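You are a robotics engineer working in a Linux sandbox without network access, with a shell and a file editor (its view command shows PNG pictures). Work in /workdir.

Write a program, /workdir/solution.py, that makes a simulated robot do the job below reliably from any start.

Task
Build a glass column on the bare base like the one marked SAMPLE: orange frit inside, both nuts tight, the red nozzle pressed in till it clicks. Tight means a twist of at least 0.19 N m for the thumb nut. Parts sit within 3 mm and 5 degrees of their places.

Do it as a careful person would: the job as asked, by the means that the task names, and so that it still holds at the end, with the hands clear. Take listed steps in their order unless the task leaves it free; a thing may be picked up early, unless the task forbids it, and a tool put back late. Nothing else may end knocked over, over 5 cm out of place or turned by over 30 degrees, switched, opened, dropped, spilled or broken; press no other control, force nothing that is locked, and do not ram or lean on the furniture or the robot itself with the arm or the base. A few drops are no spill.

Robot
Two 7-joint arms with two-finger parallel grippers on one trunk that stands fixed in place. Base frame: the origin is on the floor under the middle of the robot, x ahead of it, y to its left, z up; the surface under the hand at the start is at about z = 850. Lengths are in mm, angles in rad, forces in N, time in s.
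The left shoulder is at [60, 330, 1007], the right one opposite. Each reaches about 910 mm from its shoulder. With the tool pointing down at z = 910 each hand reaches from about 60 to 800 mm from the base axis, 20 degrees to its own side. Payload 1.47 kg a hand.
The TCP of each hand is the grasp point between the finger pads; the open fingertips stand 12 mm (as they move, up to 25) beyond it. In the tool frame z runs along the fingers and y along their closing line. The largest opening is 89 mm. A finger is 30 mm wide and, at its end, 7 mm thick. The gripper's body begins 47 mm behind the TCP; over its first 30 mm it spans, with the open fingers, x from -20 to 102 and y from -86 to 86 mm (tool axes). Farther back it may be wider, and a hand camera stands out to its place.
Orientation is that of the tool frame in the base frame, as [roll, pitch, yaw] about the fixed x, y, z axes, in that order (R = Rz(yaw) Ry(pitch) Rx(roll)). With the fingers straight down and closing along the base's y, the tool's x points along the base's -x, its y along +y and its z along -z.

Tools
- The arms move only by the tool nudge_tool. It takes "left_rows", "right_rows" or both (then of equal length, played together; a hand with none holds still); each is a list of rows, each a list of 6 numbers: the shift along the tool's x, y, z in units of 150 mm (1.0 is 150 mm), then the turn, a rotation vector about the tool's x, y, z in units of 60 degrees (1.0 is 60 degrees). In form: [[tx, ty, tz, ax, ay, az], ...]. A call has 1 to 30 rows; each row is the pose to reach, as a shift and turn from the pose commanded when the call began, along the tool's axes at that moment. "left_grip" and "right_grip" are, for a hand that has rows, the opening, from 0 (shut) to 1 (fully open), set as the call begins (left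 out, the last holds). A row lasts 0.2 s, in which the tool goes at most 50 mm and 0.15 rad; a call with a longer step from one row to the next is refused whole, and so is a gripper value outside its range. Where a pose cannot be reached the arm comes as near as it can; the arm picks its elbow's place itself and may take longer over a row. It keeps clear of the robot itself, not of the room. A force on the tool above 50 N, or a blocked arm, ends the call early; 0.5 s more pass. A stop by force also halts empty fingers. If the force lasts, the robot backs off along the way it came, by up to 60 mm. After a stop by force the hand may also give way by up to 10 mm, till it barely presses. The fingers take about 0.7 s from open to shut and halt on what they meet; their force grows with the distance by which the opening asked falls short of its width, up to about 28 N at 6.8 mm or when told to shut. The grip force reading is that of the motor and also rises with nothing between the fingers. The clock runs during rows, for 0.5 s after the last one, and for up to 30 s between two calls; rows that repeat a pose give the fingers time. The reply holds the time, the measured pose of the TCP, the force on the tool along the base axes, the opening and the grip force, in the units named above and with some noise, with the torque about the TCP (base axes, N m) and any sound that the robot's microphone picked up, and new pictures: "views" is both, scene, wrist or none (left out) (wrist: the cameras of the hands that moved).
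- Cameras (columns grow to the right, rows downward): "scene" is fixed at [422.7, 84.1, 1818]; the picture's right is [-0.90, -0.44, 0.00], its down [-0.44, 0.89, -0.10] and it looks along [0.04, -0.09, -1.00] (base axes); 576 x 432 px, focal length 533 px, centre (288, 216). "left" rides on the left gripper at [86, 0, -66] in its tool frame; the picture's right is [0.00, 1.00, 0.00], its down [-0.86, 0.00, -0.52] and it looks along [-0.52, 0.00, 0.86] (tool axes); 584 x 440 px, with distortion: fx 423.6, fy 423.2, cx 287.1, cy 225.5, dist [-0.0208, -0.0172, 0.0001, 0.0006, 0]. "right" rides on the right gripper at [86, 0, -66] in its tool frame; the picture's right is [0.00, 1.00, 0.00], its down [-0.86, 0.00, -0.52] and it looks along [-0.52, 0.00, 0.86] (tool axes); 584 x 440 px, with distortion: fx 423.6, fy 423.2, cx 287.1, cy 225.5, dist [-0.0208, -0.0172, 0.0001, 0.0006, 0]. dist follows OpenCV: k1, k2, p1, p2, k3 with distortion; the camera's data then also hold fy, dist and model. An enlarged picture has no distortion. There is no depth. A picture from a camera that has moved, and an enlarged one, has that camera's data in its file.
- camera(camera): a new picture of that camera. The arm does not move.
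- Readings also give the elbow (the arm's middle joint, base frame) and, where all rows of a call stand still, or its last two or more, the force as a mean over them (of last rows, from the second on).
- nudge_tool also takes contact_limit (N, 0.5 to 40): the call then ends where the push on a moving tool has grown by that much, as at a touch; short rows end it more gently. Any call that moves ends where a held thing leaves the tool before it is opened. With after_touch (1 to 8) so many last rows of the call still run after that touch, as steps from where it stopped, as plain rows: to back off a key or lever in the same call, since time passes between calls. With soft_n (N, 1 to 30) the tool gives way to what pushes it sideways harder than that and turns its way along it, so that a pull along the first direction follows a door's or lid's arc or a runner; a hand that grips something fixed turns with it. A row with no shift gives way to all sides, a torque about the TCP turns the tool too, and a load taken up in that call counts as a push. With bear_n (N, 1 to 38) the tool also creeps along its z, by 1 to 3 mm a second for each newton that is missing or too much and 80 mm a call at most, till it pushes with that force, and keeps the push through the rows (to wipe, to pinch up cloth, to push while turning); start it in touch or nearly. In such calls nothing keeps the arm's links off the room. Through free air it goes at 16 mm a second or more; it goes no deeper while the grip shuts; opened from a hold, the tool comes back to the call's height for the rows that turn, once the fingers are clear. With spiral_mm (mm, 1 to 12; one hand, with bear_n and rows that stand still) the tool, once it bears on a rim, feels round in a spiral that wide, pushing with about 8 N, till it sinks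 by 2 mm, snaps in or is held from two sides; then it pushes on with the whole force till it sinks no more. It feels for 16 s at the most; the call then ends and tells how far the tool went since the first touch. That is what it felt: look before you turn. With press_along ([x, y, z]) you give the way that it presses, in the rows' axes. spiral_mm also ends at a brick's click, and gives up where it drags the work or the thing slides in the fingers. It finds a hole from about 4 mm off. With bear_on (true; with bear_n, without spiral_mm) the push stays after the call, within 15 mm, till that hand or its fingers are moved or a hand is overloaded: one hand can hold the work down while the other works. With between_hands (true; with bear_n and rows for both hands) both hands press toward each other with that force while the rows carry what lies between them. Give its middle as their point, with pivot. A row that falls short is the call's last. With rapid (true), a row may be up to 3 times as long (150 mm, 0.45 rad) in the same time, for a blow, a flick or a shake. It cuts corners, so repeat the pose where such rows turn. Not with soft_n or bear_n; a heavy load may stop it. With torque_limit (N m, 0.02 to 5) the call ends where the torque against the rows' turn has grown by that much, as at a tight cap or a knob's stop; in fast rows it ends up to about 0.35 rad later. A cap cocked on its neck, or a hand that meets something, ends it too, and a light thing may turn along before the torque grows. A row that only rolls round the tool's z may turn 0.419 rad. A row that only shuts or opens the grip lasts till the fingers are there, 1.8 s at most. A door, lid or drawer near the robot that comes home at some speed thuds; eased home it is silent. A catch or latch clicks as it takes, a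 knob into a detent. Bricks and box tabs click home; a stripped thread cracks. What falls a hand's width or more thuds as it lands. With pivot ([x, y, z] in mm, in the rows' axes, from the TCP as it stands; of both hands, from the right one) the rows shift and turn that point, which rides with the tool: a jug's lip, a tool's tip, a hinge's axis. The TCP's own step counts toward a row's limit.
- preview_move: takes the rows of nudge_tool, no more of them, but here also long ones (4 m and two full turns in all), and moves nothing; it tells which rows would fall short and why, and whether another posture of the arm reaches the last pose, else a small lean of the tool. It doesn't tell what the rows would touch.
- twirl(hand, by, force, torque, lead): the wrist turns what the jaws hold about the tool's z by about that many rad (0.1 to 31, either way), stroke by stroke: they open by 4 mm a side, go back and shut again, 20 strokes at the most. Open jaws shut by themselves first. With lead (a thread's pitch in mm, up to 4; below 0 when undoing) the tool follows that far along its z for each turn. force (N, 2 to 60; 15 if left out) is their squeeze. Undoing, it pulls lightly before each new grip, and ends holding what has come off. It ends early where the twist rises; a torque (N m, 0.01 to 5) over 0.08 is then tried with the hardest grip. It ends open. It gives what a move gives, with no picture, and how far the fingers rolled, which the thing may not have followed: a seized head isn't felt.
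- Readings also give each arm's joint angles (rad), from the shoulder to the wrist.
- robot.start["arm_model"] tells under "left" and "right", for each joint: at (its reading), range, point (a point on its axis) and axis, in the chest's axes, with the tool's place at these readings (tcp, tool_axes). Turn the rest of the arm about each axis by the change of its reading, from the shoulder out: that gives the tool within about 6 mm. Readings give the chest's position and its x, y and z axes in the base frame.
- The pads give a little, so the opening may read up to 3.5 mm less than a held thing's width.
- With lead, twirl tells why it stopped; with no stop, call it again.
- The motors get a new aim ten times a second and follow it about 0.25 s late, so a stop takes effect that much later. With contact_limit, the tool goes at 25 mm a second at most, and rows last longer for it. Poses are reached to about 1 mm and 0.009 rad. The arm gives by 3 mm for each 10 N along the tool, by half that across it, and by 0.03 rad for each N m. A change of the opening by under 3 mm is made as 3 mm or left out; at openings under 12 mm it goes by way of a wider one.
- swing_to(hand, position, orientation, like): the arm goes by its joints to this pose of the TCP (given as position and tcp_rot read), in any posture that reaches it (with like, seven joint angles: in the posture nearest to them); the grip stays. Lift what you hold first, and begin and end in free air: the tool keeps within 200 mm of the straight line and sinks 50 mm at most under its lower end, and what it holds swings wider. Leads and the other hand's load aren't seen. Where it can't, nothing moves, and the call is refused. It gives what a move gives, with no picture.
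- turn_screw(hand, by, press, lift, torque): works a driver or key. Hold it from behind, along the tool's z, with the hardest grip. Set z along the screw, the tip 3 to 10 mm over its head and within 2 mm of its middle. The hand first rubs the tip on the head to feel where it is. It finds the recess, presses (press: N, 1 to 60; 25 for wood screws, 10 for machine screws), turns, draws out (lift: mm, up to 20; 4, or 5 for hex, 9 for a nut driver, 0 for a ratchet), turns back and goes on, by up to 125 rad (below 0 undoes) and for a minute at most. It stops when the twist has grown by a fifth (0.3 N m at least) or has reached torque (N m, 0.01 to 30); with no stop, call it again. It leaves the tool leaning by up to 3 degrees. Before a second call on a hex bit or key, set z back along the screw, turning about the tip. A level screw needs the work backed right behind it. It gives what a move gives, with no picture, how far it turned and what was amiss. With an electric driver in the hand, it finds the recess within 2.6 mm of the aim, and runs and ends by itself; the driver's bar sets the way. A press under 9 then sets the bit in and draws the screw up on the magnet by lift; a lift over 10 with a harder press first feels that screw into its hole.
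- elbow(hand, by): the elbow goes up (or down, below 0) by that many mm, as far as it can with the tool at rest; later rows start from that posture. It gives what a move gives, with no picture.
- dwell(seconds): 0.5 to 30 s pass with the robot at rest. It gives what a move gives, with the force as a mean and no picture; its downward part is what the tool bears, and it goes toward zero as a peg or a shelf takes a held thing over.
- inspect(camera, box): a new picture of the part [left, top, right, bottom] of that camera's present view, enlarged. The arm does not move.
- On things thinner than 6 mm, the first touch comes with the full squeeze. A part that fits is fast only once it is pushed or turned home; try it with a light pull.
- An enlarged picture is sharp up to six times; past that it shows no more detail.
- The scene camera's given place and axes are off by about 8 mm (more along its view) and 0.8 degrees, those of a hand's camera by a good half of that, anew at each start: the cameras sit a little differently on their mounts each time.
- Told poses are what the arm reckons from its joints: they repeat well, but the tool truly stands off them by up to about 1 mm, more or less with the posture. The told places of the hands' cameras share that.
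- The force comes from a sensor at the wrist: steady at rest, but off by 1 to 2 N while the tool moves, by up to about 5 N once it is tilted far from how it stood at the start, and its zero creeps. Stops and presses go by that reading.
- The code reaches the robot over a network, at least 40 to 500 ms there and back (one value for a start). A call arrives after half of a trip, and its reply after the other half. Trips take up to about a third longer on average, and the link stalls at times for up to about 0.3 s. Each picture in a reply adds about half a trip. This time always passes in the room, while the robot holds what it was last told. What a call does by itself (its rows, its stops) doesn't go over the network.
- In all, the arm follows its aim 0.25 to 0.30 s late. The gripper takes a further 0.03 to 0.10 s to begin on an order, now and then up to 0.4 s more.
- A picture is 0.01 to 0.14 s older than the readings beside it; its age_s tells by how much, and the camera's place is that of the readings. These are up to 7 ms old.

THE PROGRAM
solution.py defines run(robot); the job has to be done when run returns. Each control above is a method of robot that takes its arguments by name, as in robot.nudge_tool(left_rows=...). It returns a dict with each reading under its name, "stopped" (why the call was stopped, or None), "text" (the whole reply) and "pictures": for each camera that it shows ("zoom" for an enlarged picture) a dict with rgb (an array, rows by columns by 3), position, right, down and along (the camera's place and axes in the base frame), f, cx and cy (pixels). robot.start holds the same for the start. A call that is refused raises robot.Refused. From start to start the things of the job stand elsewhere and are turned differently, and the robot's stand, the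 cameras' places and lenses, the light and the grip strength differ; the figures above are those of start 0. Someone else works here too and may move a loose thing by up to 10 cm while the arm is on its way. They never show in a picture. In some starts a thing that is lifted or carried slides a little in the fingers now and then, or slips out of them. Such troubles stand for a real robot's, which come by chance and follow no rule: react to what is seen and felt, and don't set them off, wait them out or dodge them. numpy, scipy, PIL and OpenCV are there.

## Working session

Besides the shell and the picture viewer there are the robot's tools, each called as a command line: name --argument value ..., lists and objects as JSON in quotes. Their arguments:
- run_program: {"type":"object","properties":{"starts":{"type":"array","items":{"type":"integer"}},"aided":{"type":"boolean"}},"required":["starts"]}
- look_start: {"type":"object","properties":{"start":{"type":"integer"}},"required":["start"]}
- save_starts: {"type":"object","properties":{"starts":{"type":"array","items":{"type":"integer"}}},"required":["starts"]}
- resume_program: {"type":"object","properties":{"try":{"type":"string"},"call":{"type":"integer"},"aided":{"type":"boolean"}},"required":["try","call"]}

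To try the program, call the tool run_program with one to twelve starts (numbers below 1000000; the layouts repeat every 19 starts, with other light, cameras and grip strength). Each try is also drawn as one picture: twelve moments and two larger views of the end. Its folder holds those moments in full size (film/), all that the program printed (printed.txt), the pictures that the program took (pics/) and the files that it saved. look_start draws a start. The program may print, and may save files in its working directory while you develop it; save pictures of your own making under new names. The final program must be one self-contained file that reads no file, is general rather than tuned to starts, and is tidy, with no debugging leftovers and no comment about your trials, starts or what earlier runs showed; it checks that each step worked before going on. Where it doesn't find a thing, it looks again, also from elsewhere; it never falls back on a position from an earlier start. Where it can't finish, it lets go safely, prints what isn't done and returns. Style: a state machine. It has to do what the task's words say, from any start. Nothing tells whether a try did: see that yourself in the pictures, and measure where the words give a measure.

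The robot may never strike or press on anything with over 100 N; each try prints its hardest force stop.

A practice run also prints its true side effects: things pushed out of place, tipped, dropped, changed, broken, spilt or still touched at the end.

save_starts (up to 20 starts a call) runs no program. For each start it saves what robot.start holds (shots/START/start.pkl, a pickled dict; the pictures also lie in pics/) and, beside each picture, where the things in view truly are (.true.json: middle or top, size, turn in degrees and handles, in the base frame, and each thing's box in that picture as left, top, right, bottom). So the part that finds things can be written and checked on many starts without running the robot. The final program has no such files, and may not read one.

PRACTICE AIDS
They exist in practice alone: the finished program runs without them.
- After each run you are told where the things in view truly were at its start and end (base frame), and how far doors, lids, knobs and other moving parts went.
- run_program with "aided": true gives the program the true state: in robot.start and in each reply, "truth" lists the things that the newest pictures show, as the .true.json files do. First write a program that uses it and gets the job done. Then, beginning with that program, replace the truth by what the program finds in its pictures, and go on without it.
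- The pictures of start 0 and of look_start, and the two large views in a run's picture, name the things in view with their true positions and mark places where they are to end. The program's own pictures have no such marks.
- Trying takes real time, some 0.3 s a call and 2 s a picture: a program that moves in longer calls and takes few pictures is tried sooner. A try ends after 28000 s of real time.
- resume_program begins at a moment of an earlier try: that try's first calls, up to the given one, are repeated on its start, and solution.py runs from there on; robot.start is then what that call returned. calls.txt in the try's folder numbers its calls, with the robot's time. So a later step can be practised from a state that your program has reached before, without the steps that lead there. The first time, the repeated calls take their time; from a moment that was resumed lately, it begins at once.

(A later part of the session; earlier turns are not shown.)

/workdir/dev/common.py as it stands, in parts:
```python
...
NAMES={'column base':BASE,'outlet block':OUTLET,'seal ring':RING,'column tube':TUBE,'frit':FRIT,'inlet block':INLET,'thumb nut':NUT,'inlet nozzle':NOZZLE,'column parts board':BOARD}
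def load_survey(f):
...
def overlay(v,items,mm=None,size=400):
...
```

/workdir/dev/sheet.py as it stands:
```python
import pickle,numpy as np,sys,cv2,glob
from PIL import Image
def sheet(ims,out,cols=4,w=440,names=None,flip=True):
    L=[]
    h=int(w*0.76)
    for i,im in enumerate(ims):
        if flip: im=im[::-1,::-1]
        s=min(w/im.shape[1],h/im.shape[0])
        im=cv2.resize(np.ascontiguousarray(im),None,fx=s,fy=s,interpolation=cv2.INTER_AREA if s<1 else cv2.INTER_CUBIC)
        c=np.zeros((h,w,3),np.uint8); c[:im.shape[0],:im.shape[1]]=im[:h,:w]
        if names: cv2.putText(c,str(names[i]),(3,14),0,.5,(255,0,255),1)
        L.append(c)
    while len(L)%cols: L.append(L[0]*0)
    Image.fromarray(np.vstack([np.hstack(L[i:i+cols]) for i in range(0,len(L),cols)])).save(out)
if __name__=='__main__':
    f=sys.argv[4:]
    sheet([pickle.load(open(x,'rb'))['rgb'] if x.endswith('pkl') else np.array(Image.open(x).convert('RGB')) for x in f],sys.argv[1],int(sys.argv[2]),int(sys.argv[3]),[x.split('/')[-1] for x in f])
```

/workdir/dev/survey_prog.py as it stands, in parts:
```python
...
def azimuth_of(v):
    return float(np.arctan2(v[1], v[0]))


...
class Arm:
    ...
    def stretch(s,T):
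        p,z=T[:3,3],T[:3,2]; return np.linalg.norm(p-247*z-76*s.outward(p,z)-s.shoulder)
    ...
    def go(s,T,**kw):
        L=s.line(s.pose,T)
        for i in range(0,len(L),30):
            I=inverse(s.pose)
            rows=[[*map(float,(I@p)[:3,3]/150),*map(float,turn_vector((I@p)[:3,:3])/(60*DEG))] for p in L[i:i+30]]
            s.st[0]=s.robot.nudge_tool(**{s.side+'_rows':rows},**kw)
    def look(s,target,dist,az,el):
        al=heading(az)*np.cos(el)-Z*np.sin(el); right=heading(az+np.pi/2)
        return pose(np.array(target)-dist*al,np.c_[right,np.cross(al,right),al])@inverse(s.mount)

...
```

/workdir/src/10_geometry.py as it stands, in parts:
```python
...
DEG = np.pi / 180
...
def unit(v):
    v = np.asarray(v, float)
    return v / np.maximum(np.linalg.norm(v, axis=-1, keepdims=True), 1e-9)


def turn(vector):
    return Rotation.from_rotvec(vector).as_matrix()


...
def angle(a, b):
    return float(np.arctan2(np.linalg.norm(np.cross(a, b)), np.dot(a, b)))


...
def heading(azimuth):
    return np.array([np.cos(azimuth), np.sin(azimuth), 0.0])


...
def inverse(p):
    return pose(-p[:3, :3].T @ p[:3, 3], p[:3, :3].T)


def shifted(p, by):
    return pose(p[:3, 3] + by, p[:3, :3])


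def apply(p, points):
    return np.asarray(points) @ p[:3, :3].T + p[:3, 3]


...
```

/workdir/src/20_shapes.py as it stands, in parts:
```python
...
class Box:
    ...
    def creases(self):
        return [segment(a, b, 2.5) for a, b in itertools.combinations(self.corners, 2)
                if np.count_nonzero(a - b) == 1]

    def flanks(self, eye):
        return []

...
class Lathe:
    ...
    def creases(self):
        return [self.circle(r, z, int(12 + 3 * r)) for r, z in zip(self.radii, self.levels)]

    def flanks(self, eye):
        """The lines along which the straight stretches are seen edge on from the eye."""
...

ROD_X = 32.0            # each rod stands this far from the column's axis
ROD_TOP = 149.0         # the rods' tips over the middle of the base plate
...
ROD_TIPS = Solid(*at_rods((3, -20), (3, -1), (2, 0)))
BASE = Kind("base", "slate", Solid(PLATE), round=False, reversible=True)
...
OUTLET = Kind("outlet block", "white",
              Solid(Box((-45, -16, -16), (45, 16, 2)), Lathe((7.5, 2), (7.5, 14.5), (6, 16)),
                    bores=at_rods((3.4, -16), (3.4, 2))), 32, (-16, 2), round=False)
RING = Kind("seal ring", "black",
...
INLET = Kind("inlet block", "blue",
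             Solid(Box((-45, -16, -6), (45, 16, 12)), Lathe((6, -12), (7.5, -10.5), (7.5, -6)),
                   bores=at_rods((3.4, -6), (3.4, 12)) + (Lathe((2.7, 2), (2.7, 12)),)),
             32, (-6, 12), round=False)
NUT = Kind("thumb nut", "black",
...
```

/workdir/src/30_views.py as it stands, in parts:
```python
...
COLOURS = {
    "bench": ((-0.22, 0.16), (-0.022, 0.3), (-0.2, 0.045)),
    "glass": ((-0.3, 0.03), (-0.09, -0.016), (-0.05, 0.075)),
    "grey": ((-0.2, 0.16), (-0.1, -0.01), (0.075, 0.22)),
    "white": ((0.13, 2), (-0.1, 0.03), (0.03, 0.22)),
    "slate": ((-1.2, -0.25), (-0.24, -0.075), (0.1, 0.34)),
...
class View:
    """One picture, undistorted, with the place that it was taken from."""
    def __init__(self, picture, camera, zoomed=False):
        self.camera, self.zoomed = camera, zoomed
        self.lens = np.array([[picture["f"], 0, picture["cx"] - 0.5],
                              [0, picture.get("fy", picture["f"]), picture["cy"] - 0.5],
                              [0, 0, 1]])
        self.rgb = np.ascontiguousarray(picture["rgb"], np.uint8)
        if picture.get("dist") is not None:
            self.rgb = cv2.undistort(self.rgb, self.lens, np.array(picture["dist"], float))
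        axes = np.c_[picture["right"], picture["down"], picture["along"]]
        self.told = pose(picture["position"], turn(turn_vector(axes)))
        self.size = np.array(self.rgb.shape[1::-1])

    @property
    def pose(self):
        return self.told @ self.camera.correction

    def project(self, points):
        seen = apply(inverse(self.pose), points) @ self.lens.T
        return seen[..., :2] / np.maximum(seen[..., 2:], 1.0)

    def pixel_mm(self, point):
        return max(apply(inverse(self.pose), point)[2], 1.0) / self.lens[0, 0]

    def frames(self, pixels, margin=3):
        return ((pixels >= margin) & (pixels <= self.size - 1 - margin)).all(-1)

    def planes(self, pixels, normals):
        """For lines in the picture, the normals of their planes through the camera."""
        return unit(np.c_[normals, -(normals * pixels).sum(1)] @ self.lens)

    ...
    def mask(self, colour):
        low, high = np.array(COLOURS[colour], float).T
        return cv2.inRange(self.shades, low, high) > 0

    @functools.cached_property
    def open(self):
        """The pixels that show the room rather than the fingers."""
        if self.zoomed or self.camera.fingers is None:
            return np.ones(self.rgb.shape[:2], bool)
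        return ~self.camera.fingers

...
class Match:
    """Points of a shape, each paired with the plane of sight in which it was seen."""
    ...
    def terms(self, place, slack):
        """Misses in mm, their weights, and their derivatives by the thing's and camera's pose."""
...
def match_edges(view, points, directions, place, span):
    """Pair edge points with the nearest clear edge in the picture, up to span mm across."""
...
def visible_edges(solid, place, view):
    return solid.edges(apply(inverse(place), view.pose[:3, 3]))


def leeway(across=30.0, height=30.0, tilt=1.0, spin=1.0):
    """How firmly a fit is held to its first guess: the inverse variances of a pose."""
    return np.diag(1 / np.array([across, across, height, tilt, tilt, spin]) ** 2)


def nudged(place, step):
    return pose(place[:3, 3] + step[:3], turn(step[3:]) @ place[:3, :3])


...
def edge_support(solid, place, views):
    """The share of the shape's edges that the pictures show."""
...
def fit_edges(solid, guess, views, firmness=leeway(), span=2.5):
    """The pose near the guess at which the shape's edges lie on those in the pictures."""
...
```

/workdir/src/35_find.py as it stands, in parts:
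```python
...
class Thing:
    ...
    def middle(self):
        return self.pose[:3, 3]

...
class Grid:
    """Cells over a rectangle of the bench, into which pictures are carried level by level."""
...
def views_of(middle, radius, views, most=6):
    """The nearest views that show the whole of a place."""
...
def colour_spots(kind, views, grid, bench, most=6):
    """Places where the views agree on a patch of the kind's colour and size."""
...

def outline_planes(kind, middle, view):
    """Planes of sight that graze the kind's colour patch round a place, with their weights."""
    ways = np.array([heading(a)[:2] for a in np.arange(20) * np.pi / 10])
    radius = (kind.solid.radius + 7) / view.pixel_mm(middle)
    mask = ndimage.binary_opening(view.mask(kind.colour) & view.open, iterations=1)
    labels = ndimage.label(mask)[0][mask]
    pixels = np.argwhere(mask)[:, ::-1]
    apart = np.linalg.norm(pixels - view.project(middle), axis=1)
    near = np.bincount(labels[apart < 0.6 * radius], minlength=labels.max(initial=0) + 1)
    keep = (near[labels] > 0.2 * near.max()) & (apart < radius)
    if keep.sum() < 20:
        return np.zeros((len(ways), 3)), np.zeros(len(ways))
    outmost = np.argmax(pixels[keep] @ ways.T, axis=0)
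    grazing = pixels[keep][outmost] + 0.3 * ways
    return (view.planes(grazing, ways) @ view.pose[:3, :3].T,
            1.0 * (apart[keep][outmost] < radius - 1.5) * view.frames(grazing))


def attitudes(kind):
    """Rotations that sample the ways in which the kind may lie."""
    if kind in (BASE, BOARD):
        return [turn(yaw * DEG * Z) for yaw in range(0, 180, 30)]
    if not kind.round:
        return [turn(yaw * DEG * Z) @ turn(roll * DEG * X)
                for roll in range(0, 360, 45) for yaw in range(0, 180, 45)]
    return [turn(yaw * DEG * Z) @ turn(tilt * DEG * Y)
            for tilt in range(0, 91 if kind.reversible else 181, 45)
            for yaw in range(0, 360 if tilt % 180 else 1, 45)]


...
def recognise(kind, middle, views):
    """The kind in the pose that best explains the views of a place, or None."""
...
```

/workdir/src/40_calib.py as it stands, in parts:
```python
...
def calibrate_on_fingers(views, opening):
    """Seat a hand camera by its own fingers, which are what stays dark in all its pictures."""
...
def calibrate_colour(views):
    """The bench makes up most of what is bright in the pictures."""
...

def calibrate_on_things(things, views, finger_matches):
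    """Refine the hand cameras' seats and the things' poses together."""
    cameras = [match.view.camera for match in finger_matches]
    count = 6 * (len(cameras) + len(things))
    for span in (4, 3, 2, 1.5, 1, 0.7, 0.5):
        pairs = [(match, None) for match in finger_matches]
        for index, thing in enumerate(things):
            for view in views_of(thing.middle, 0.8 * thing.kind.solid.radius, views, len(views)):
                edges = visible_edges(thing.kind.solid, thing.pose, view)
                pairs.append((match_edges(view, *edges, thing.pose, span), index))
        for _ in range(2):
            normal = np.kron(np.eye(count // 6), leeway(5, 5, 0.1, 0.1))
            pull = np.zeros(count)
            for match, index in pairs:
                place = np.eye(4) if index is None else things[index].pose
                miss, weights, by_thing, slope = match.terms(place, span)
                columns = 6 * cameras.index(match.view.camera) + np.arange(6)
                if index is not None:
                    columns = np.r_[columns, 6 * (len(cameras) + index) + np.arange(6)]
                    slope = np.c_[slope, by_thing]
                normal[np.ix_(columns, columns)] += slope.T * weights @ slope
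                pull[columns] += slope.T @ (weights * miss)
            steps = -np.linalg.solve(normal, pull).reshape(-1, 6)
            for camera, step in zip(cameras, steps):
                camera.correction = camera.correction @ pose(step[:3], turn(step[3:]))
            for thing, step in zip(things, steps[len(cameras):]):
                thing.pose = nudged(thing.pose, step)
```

```bash
cd /workdir; python3 - <<'E'
s=open('src/35_find.py').read()
a=s.index('def outline_planes'); b=s.index('def attitudes')
s=s[:a]+'''def colour_patch(kind, middle, view):
    """The pixels of the kind's colour round a place, and which of them are not cut off."""
    radius = (kind.solid.radius + 8) / view.pixel_mm(middle)
    centre = view.project(middle)
    corner = np.maximum(centre - radius, 0).astype(int)
    window = tuple(slice(low, low + int(2 * radius) + 2) for low in corner[::-1])
    mask = ndimage.binary_opening((view.mask(kind.colour) & view.open)[window])
    labels = ndimage.label(mask)[0][mask]
    pixels = np.argwhere(mask)[:, ::-1] + corner
    apart = np.linalg.norm(pixels - centre, axis=1)
    near = np.bincount(labels[apart < 0.6 * radius], minlength=labels.max(initial=0) + 1)
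    keep = (near[labels] > max(0.2 * near.max(), 15)) & (apart < radius)
    return pixels[keep], ((apart < radius - 1.5) & view.frames(pixels))[keep]


def outline_planes(kind, middle, view):
    """Planes of sight that graze the kind's colour patch, with their weights."""
    ways = np.array([heading(a)[:2] for a in np.arange(20) * np.pi / 10])
    pixels, whole = colour_patch(kind, middle, view)
    if not len(pixels):
        return np.zeros((len(ways), 3)), np.zeros(len(ways))
    outmost = np.argmax(pixels @ ways.T, axis=0)
    return (view.planes(pixels[outmost] + 0.3 * ways, ways) @ view.pose[:3, :3].T,
            1.0 * whole[outmost])


'''+s[b:]
open('src/35_find.py','w').write(s)
s=open('src/40_calib.py').read()
s=s[:s.index('def calibrate_on_things')]+'''def match_middle(thing, view, span):
    pixels, whole = colour_patch(thing.kind, thing.middle, view)
    centre = pixels.mean(0) if len(pixels) else np.zeros(2)
    return Match(view, np.zeros((2, 3)), view.planes(centre, np.eye(2)),
                 np.full(2, 0.1 * (len(pixels) > 0 and whole.all())))


def match_shape(thing, view, span):
    return match_edges(view, *visible_edges(thing.kind.solid, thing.pose, view), thing.pose, span)


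def calibrate_on_things(things, views, finger_matches, matcher, spans):
    """Refine the hand cameras' seats and the things' poses together."""
    cameras = [match.view.camera for match in finger_matches]
    count = 6 * (len(cameras) + len(things))
    for span in spans:
        pairs = [(match, None) for match in finger_matches]
        pairs += [(matcher(thing, view, span), index) for index, thing in enumerate(things)
                  for view in views_of(thing.middle, 0.8 * thing.kind.solid.radius, views, 99)]
        for _ in range(2):
            normal = np.kron(np.eye(count // 6), leeway(5, 5, 0.1, 0.1))
            pull = np.zeros(count)
            for match, index in pairs:
                place = np.eye(4) if index is None else things[index].pose
                miss, weights, by_thing, slope = match.terms(place, span)
                columns = 6 * cameras.index(match.view.camera) + np.arange(6)
                if index is not None:
                    columns = np.r_[columns, 6 * (len(cameras) + index) + np.arange(6)]
                    slope = np.c_[slope, by_thing]
                normal[np.ix_(columns, columns)] += slope.T * weights @ slope
                pull[columns] += slope.T @ (weights * miss)
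            steps = -np.linalg.solve(normal, pull).reshape(-1, 6)
            for camera, step in zip(cameras, steps):
                camera.correction = camera.correction @ pose(step[:3], turn(step[3:]))
            for thing, step in zip(things, steps[len(cameras):]):
                thing.pose = nudged(thing.pose, step)
'''
open('src/40_calib.py','w').write(s)
s=open('src/30_views.py').read()
s=s.replace('''        low, high = np.array(COLOURS[colour], float).T
        return cv2.inRange(self.shades, low, high) > 0
''','''        if colour not in self.masks:
            low, high = np.array(COLOURS[colour], float).T
            self.masks[colour] = cv2.inRange(self.shades, low, high) > 0
        return self.masks[colour]
''').replace('''        self.size = np.array(self.rgb.shape[1::-1])
''','''        self.size = np.array(self.rgb.shape[1::-1])
        self.masks = {}
''')
open('src/30_views.py','w').write(s)
E
cat >> dev/common.py <<'E'
def calibrated(f):
    cams,V,truth=load_survey(f); V=V[:-1]; fm=[]
    for h in ('left','right'):
        vs=[v for v in V if v.side==h]; fm.append(calibrate_on_fingers(vs,np.mean([v.reading[h+'_grip_width'] for v in vs]))); calibrate_colour(vs)
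    grid=Grid((240,-560),(900,480),2.5)
    th=[Thing(k,pose(s)) for k,n in((FRIT,1),(NOZZLE,1),(NUT,3),(INLET,1)) for s in colour_spots(k,V,grid,850,n)]
    calibrate_on_things(th,V,fm,match_middle,(8,5,3,2))
    th=[recognise(k,s,V) for k in (BASE,BOARD,INLET,FRIT,NOZZLE,NUT,RING,OUTLET) for s in colour_spots(k,V,grid,850,3 if k.colour=='black' else 1)]
    th=[t for t in th if t and t.score>.45]
    calibrate_on_things(th,V,fm,match_shape,(2,1,.7,.5))
    return cams,V,truth,grid,fm,th
E
cat > dev/det0.py <<'E'
exec(open('dev/common.py').read())
ims=[]
for f in sorted(glob.glob('runs/008_*/survey.pkl'))[int(sys.argv[1])::2]:
    t0=time.time(); cams,V,truth,grid,fm,th=calibrated(f); print(f[9:16],len(th)); E=[]
    for k in NAMES.values():
        out=[]; fa=[0]
        for s in colour_spots(k,V,grid,850):
            t=recognise(k,s,V)
            tr=min([x for x in truth if x['kind'] is k],key=lambda x:np.linalg.norm(x['centre']-s))
            real=np.linalg.norm((tr['centre']-(t.middle if t else s))[:2])<15
            if real: 
                out.append(f"[{t.score:.2f} e{np.linalg.norm(t.middle-tr['centre']):.1f} t{angle(t.axis,Z)/DEG:.0f}/{tr['tilt']}]" if t else '[NONE]')
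                if t: E.append(t.middle-tr['centre'])
                if k is OUTLET and t:
                    for v in views_of(s,40,V)[:2]:
                        r=v.rgb; ims.append(overlay(v,[(k.solid,t.pose)])); v.rgb=np.clip(128+v.shades*[400,0,900],0,255).astype(np.uint8); ims.append(overlay(v,[(k.solid,t.pose)])); v.rgb=r
            elif t: fa.append(t.score)
        print(' ',k.name.split()[0],*out,'%.2f'%max(fa),end=';')
    print(round(time.time()-t0),np.median(E,0))
sheet(ims,f'v/a{sys.argv[1]}.png',4,400)
E
export OMP_NUM_THREADS=1 OPENBLAS_NUM_THREADS=1; python3 dev/det0.py 0 > v/o0 & python3 dev/det0.py 1 >v/o1; wait; cat v/o0 v/o1
```

```text
start0/ 8
  base [0.61 e1.9 t1/0] 0.00;  outlet [0.37 e16.0 t178/0] 0.10;  seal [0.71 e1.1 t1/0] 0.30;  glass [0.34 e1.5 t0/0] 0.12;  frit [0.70 e1.8 t1/0] 0.23;  inlet [0.47 e0.9 t2/0] 0.00;  thumb [0.54 e1.4 t90/90] [0.69 e1.1 t3/0] 0.45;  nozzle [0.60 e1.2 t1/0] 0.00;  parts [0.62 e1.4 t0/0] 0.00;14 [-0.66 -0.26 -0.04]
start13 5
  base [0.59 e0.8 t1/0] 0.00;  outlet [0.40 e16.2 t179/0] 0.17;  seal [0.69 e1.9 t2/0] 0.31;  glass [0.31 e1.9 t0/0] 0.10;  frit [0.33 e3.9 t28/90] 0.18;  inlet [0.32 e1.6 t1/0] 0.00;  thumb [0.62 e2.1 t2/0] [0.73 e0.8 t2/0] 0.41;  nozzle [0.56 e2.7 t0/0] 0.12;  parts [0.66 e2.2 t0/0] 0.00;14 [ 1.2  -0.53  0.51]
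start16 7
  base [0.61 e2.6 t0/0] 0.00;  outlet [0.39 e15.7 t179/0] 0.27;  seal [0.55 e2.7 t64/62] 0.31;  glass [0.34 e1.8 t0/0] 0.13;  frit [0.65 e2.0 t1/0] 0.00;  inlet [0.34 e2.6 t1/0] 0.00;  thumb [0.65 e2.2 t3/0] [0.74 e2.0 t2/0] 0.32;  nozzle [0.62 e2.9 t1/0] 0.07;  parts [0.56 e0.8 t0/0] 0.00;13 [0.06 1.53 1.29]
start2/ 8
  base [0.69 e1.3 t1/0] 0.04;  outlet [0.41 e2.6 t1/0] 0.21;  seal [0.79 e1.2 t1/0] 0.34;  glass [0.32 e0.4 t0/0] 0.18;  frit [0.70 e1.4 t0/0] 0.19;  inlet [0.50 e1.5 t2/0] 0.00;  thumb [0.73 e1.9 t3/0] [0.51 e1.0 t89/90] 0.39;  nozzle [0.71 e1.9 t1/0] 0.00;  parts [0.69 e0.9 t0/0] 0.00;13 [-1.02 -0.16  0.36]
start10 6
  base [0.54 e1.3 t1/0] 0.00;  outlet [0.48 e9.0 t167/0] 0.07;  seal [0.73 e1.5 t2/0] 0.30;  glass [0.28 e0.9 t0/0] 0.11;  frit [0.61 e1.3 t3/0] 0.10;  inlet [0.36 e2.3 t46/39] 0.00;  thumb [0.70 e1.1 t2/0] [0.65 e0.9 t3/0] 0.41;  nozzle [0.61 e2.0 t1/0] 0.00;  parts [0.65 e1.2 t0/0] 0.12;15 [0.95 0.71 0.3 ]
start15 7
  base [0.61 e1.7 t1/0] 0.00;  outlet [0.37 e3.2 t0/0] 0.09;  seal [0.14 e5.5 t20/0] 0.31;  glass [0.31 e1.0 t0/0] 0.12;  frit [0.63 e0.7 t2/0] 0.20;  inlet [0.54 e2.8 t2/0] 0.00;  thumb [0.69 e1.1 t1/0] [0.65 e1.1 t1/0] 0.41;  nozzle [0.67 e0.9 t0/0] 0.11;  parts [0.71 e2.0 t0/0] 0.00;13 [-0.02  0.6   0.42]
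start18 6
  base [0.69 e2.4 t0/0] 0.00;  outlet [0.39 e2.5 t1/0] 0.12;  seal [0.80 e1.0 t1/0] 0.36;  glass [0.36 e1.7 t0/0] 0.19;  frit [0.68 e0.8 t1/0] 0.07;  inlet [0.43 e0.9 t0/0] 0.00;  thumb [0.58 e0.9 t43/43] [0.73 e1.0 t2/0] 0.40;  nozzle [0.74 e1.0 t0/0] 0.20;  parts [0.63 e1.1 t0/0] 0.00;14 [-0.03 -0.91 -0.11]
start8/ 8
  base [0.66 e1.8 t1/0] 0.00;  outlet [0.38 e3.4 t0/0] 0.39;  seal [0.73 e1.8 t0/180] [0.75 e1.9 t0/180] 0.36;  glass [0.35 e1.2 t0/0] 0.11;  frit [0.52 e1.1 t1/0] 0.16;  inlet [0.48 e1.2 t0/0] 0.00;  thumb [0.72 e1.6 t2/0] [0.72 e1.2 t3/0] 0.36;  nozzle [0.73 e1.8 t1/0] 0.00;  parts [0.53 e1.1 t0/0] 0.00;13 [-0.39 -0.87 -0.37]
```

View /workdir/v/a0.png

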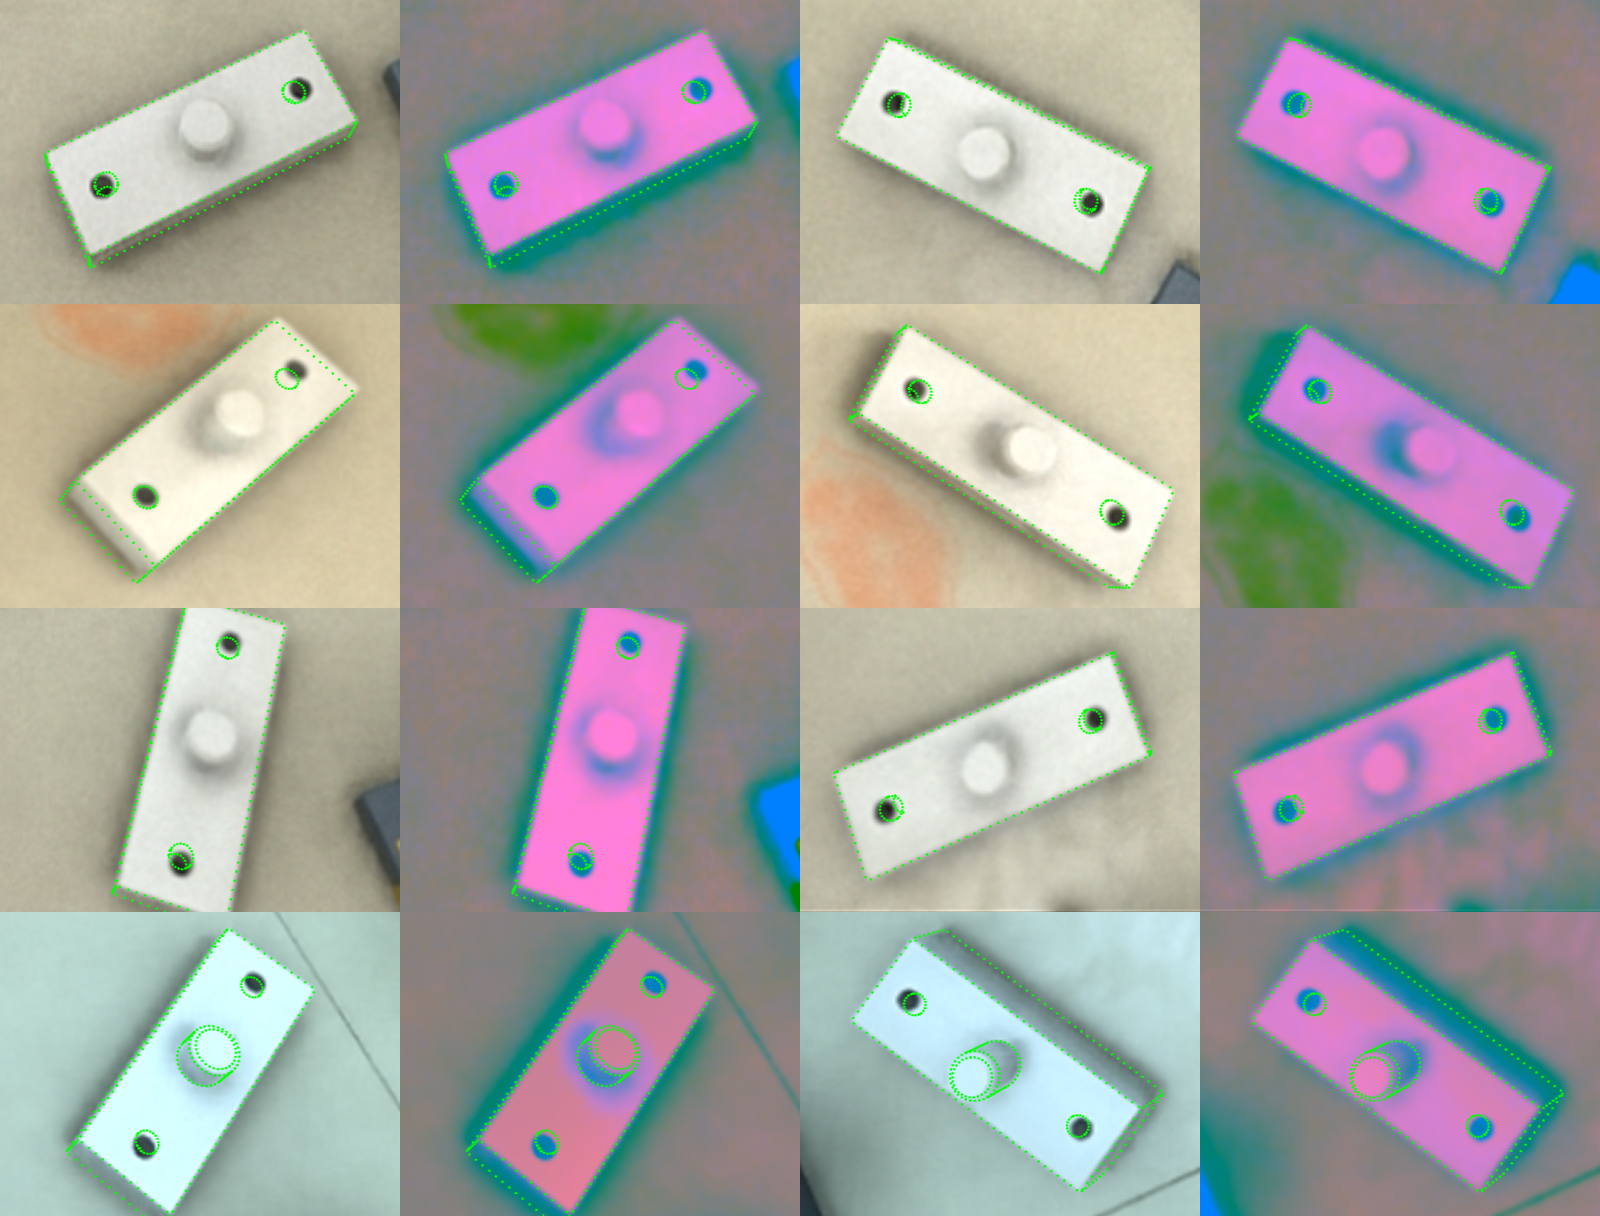

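```bash
cd /workdir; python3 - <<'E'
s=open('dev/survey_prog.py').read()
s+='''
    truth={(t['name'],tuple(t['centre'])):t for o in out for t in o['truth']}
    a=arms['right']; close=[]
    todo=[(t['name'],np.array(t['centre']),{'outlet block':50,'inlet block':50,'column tube':45,'column base':85}.get(t['name'],22)) for t in truth.values() if t['name'] in('outlet block','seal ring','column tube','frit','inlet block','thumb nut','inlet nozzle','column base')]
    todo+=[('rods',c+[0,0,65],40) for n,c,m in todo if n=='column base']
    for n,c,mm in todo:
        az0=azimuth_of(c-a.shoulder)
        for az,el,d in((-20,25,330),(-90,55,270),(-200,75,260),(-300,45,280)):
            if n=='rods': d-=90
            T=a.look(c,d,az0+az*DEG,el*DEG)
            while T[2,3]<1050: d+=10; T=a.look(c,d,az0+az*DEG,el*DEG)
            if a.stretch(T)>635 or a.stretch(T)<260: continue
            a.go(T); half=max(mm*423.6/d,37)
            r=robot.inspect(camera='right',box=[int(287-half*1.33),int(225-half),int(287+half*1.33),int(225+half)])
            close.append(dict(r['pictures']['zoom'],name=n,centre=c))
    pickle.dump(close,open('close.pkl','wb'))
'''
open('solution.py','w').write(s)
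E
```

```text
(no output)
```

run_program --starts '[12]' --aided true

```text
start 12: the program ran to its end; ended at 232 s after 112 calls; force stops 0; side effects: none; picture: runs/009_start12/film.png
truly, at the start (base frame, mm): column base middle [437.0, -176.0, 927.0], turned -72.0 degrees; outlet block middle [432.0, -310.0, 866.0], turned 21.0 degrees; seal ring middle [495.0, -30.0, 854.0], turned 93.0 degrees; column tube middle [351.0, -205.0, 892.0], turned -85.0 degrees; frit middle [594.0, -19.0, 858.0], turned 29.0 degrees; inlet block middle [379.0, 146.0, 862.0], turned -127.0 degrees; thumb nut middle [349.0, -18.0, 858.0], turned -179.0 degrees; thumb nut middle [385.0, 63.0, 858.0], turned -19.0 degrees; inlet nozzle middle [641.0, 79.0, 857.0], turned -103.0 degrees; column parts board middle [532.0, 120.0, 858.0], turned -103.0 degrees; lab cleaner bottle trigger middle [693.0, -345.0, 1030.0], turned to -0.0 degrees (shut 0.0, open 20.0); sponge middle [700.0, -240.0, 866.0]; dial middle [730.0, -130.0, 898.0], turned to 0.0 degrees (shut 0.0, open 355.0); beaker middle [710.0, -20.0, 898.0], turned -90.0 degrees
truly, at the end (base frame, mm): column base middle [437.0, -176.0, 927.0], turned -72.0 degrees; outlet block middle [432.0, -310.0, 866.0], turned 21.0 degrees; seal ring middle [495.0, -30.0, 854.0], turned 93.0 degrees; column tube middle [351.0, -205.0, 892.0], turned -85.0 degrees; frit middle [594.0, -19.0, 858.0], turned 29.0 degrees; inlet block middle [379.0, 146.0, 862.0], turned -127.0 degrees; thumb nut middle [349.0, -18.0, 858.0], turned -179.0 degrees; thumb nut middle [385.0, 63.0, 858.0], turned -19.0 degrees; inlet nozzle middle [641.0, 79.0, 857.0], turned -103.0 degrees; lab cleaner bottle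 trigger middle [693.0, -345.0, 1030.0], turned to -0.0 degrees (shut 0.0, open 20.0); sponge middle [700.0, -240.0, 866.0]; dial middle [730.0, -130.0, 898.0], turned to 0.0 degrees (shut 0.0, open 355.0); lab cleaner bottle middle [720.0, -360.0, 962.0], turned -30.0 degrees; kitchen timer middle [730.0, -130.0, 867.0], turned -90.0 degrees; beaker middle [710.0, -20.0, 898.0], turned -90.0 degrees; column parts board middle [532.0, 120.0, 858.0], turned -103.0 degrees
truly, parts that move: lab cleaner bottle trigger turns from 0 (shut) to 20 (open) degrees: -0 at the start, -0 to -0 on the way, -0 at the end; dial turns from 0 (shut) to 355 (open) degrees: 0 at the start, 0 to 0 on the way, 0 at the end; tare key slides from 0 (shut) to 3 (open) mm: -0 at the start, -0 to -0 on the way, -0 at the end; heater switch turns from 0 (shut) to 24 (open) degrees: -0 at the start, -0 to -0 on the way, -0 at the end; heater dial turns from 0 (shut) to 140 (open) degrees: 0 at the start, 0 to 0 on the way, 0 at the end
315.0
```

```bash
cd /workdir; sed -i 's/^ROD_X = 32.0/ROD_X = 33.0/; s/Box((-45, -16, -16), (45, 16, 2)), Lathe((7.5, 2)/Box((-45, -16, -16), (45, 16, 0)), Lathe((7.5, 0)/; s/at_rods((3.4, -16), (3.4, 2))), 32, (-16, 2)/at_rods((3.4, -16), (3.4, 0))), 32, (-16, 0)/; s/Box((-45, -16, -6), (45, 16, 12)), Lathe((6, -12), (7.5, -10.5), (7.5, -6))/Box((-45, -16, -4), (45, 16, 12)), Lathe((6, -12), (7.5, -10.5), (7.5, -4))/; s/at_rods((3.4, -6), (3.4, 12))/at_rods((3.4, -4), (3.4, 12))/; s/32, (-6, 12), round/32, (-4, 12), round/' src/20_shapes.py
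cat > dev/dims.py <<'E'
exec(open('dev/common.py').read())
cams,V,truth,grid,fm,th=calibrated('runs/009_start12/survey.pkl')
C=pickle.load(open('runs/009_start12/close.pkl','rb')); ims=[]
for t in truth+[dict(x,name='rods') for x in truth if x['kind'] is BASE]:
    k=t['kind']; vs=[View(c,cams['right'],True) for c in C if c['name']==t['name'] and np.linalg.norm((c['centre']-t['centre'])[:2])<2]
    if not vs: continue
    so=k.solid; T=pose(t['centre'],turn(Z*t['yaw']*DEG)) if not t['tilt'] else recognise(k,t['centre'],V).pose
    if t['name']=='rods': so=ROD_TIPS; T=shifted(T,ROD_TOP*Z)
    T=fit_edges(so,T,vs,leeway(5,5,.02 if t['tilt'] else .001,.1),3)
    # let every view shift sideways a little
    for v in vs:
        f=leeway(3,3,1e-4,1e-4); a=v.pose[:3,2]; f[:3,:3]+=1e5*np.outer(a,a)
        v.told=shifted(v.told,-(fit_edges(so,T,[v],f,1.5)-T)[:3,3])
    print(t['name'],len(vs),T[:3,3]-t['centre'],round(edge_support(so,T,vs),2))
    for pc in so.pieces+so.bores:
        out=[]
        groups=[(f'c{i}',[l]*len(vs)) for i,l in enumerate(pc.creases())] if isinstance(pc,Lathe) else [(n,[np.vstack([l for l in pc.creases() if abs(l[0,5])<.5 and (l[0,2]>pc.middle[2])==u])]*len(vs)) for n,u in(('bot',0),('top',1))]
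        if isinstance(pc,Lathe) and all(pc.flanks(apply(inverse(T),v.pose[:3,3])) for v in vs): groups.append(('fl',[np.vstack(pc.flanks(apply(inverse(T),v.pose[:3,3]))) for v in vs]))
        for n,Ls in groups:
            x=np.zeros(2)
            for span in(1.5,1,.6,.4,.3):
                A=[];b=[];w=[]
                for v,l in zip(vs,Ls):
                    vis={tuple(p) for p in visible_edges(so,T,v)[0]}; l=l[[tuple(p) in vis for p in l[:,:3]]]
                    if len(l)<3: continue
                    o=unit((l[:,:3]-pc.foot)*[1,1,0]) if isinstance(pc,Lathe) else np.sign(l[:,:3])*(1-abs(l[:,3:]))*[1,1,0]
                    m=match_edges(v,l[:,:3]+x[0]*o+x[1]*Z,l[:,3:],T,span); mi,we,sl,_=m.terms(T,span*.7)
                    pl=sl[:,:3]@T[:3,:3]; A.append(np.c_[(pl*o).sum(1),pl[:,2]]); b.append(mi); w.append(we)
                if not A: break
                A,b,w=np.vstack(A),np.concatenate(b),np.concatenate(w); x-=np.linalg.solve(A.T*w@A+np.eye(2),A.T@(w*b))
            if len(A): p=Ls[0][0]; out.append(f"{n}({(np.hypot(p[0]-pc.foot[0],p[1]) if isinstance(pc,Lathe) else 0)+x[0]:.2f},{p[2]+x[1]:.2f})")
        print('    ',*out)
    ims+=[overlay(v,[(so,T)]) for v in vs[:1]+vs[-1:]]
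sheet(ims,'v/a.png',5,390)
E
python3 dev/dims.py
```

```text
column base 3 [ 0.05  0.75 -0.19] 0.7
     bot(-0.81,-8.76) top(0.08,5.89)
outlet block 4 [ 0.01  0.06 -0.35] 0.69
     bot(0.03,-15.20) top(-0.18,-0.14)
     c0(7.54,0.05) c1(7.56,14.60) c2(6.09,16.19) fl(7.46,0.92)
     c0(3.00,-15.34) c1(3.34,-0.24) fl(3.63,-15.27)
     c0(3.28,-17.50) c1(3.32,0.61) fl(2.67,-15.12)
seal ring 3 [ 0.13  0.38 -0.59] 0.86
     c0(14.00,-3.02) c1(13.97,3.97) fl(13.96,-3.42)
     c0(7.91,-2.96) c1(7.93,3.96) fl(7.85,-3.41)
column tube 4 [0.6  0.53 0.73] 0.65
     c0(11.62,-42.37) c1(11.99,42.50) fl(12.02,-41.01)
     c0(7.84,-41.91) c1(7.88,42.51) fl(7.94,-40.83)
frit 4 [ 0.29  0.57 -0.07] 0.86
     c0(6.95,-8.00) c1(7.17,-6.79) c2(7.19,6.81) c3(5.99,8.07) fl(7.19,-6.39)
inlet block 4 [ 0.78  0.81 -0.26] 0.73
     bot(-0.16,-3.77) top(-0.10,11.78)
    
     c0(3.18,-6.29) c1(3.32,12.20) fl(3.19,-3.18)
     c0(3.70,-3.03) c1(3.31,11.70) fl(3.40,-3.38)
     c0(1.88,1.75) c1(2.83,12.03) fl(2.77,2.59)
thumb nut 4 [ 0.22  1.24 -0.62] 0.82
     c0(12.65,-3.26) c1(12.09,8.12) fl(12.03,-3.20)
     c0(6.50,-8.00)
     c0(3.25,-7.80) c1(3.74,8.05) fl(3.86,-7.31)
thumb nut 3 [ 0.06  0.7  -0.47] 0.83
     c0(12.63,-3.29) c1(12.08,8.18) fl(12.04,-3.02)
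    
     c0(3.20,-7.63) c1(3.38,7.52) fl(3.87,-7.38)
inlet nozzle 2 [-0.06 -0.18 -0.22] 0.67
     c0(6.81,-7.55) c1(7.02,12.43) c2(4.27,15.51) fl(7.06,-6.95)
     c0(2.54,-15.01) c1(2.61,-7.77) fl(2.58,-14.89)
rods 4 [ -0.04   0.55 148.82] 0.51
     c0(3.11,-19.56) c1(2.72,-1.04) c2(1.94,-0.04) fl(2.65,-18.54)
     c0(3.07,-19.67) c1(2.92,-0.99) c2(2.00,0.05) fl(3.03,-19.03)
```

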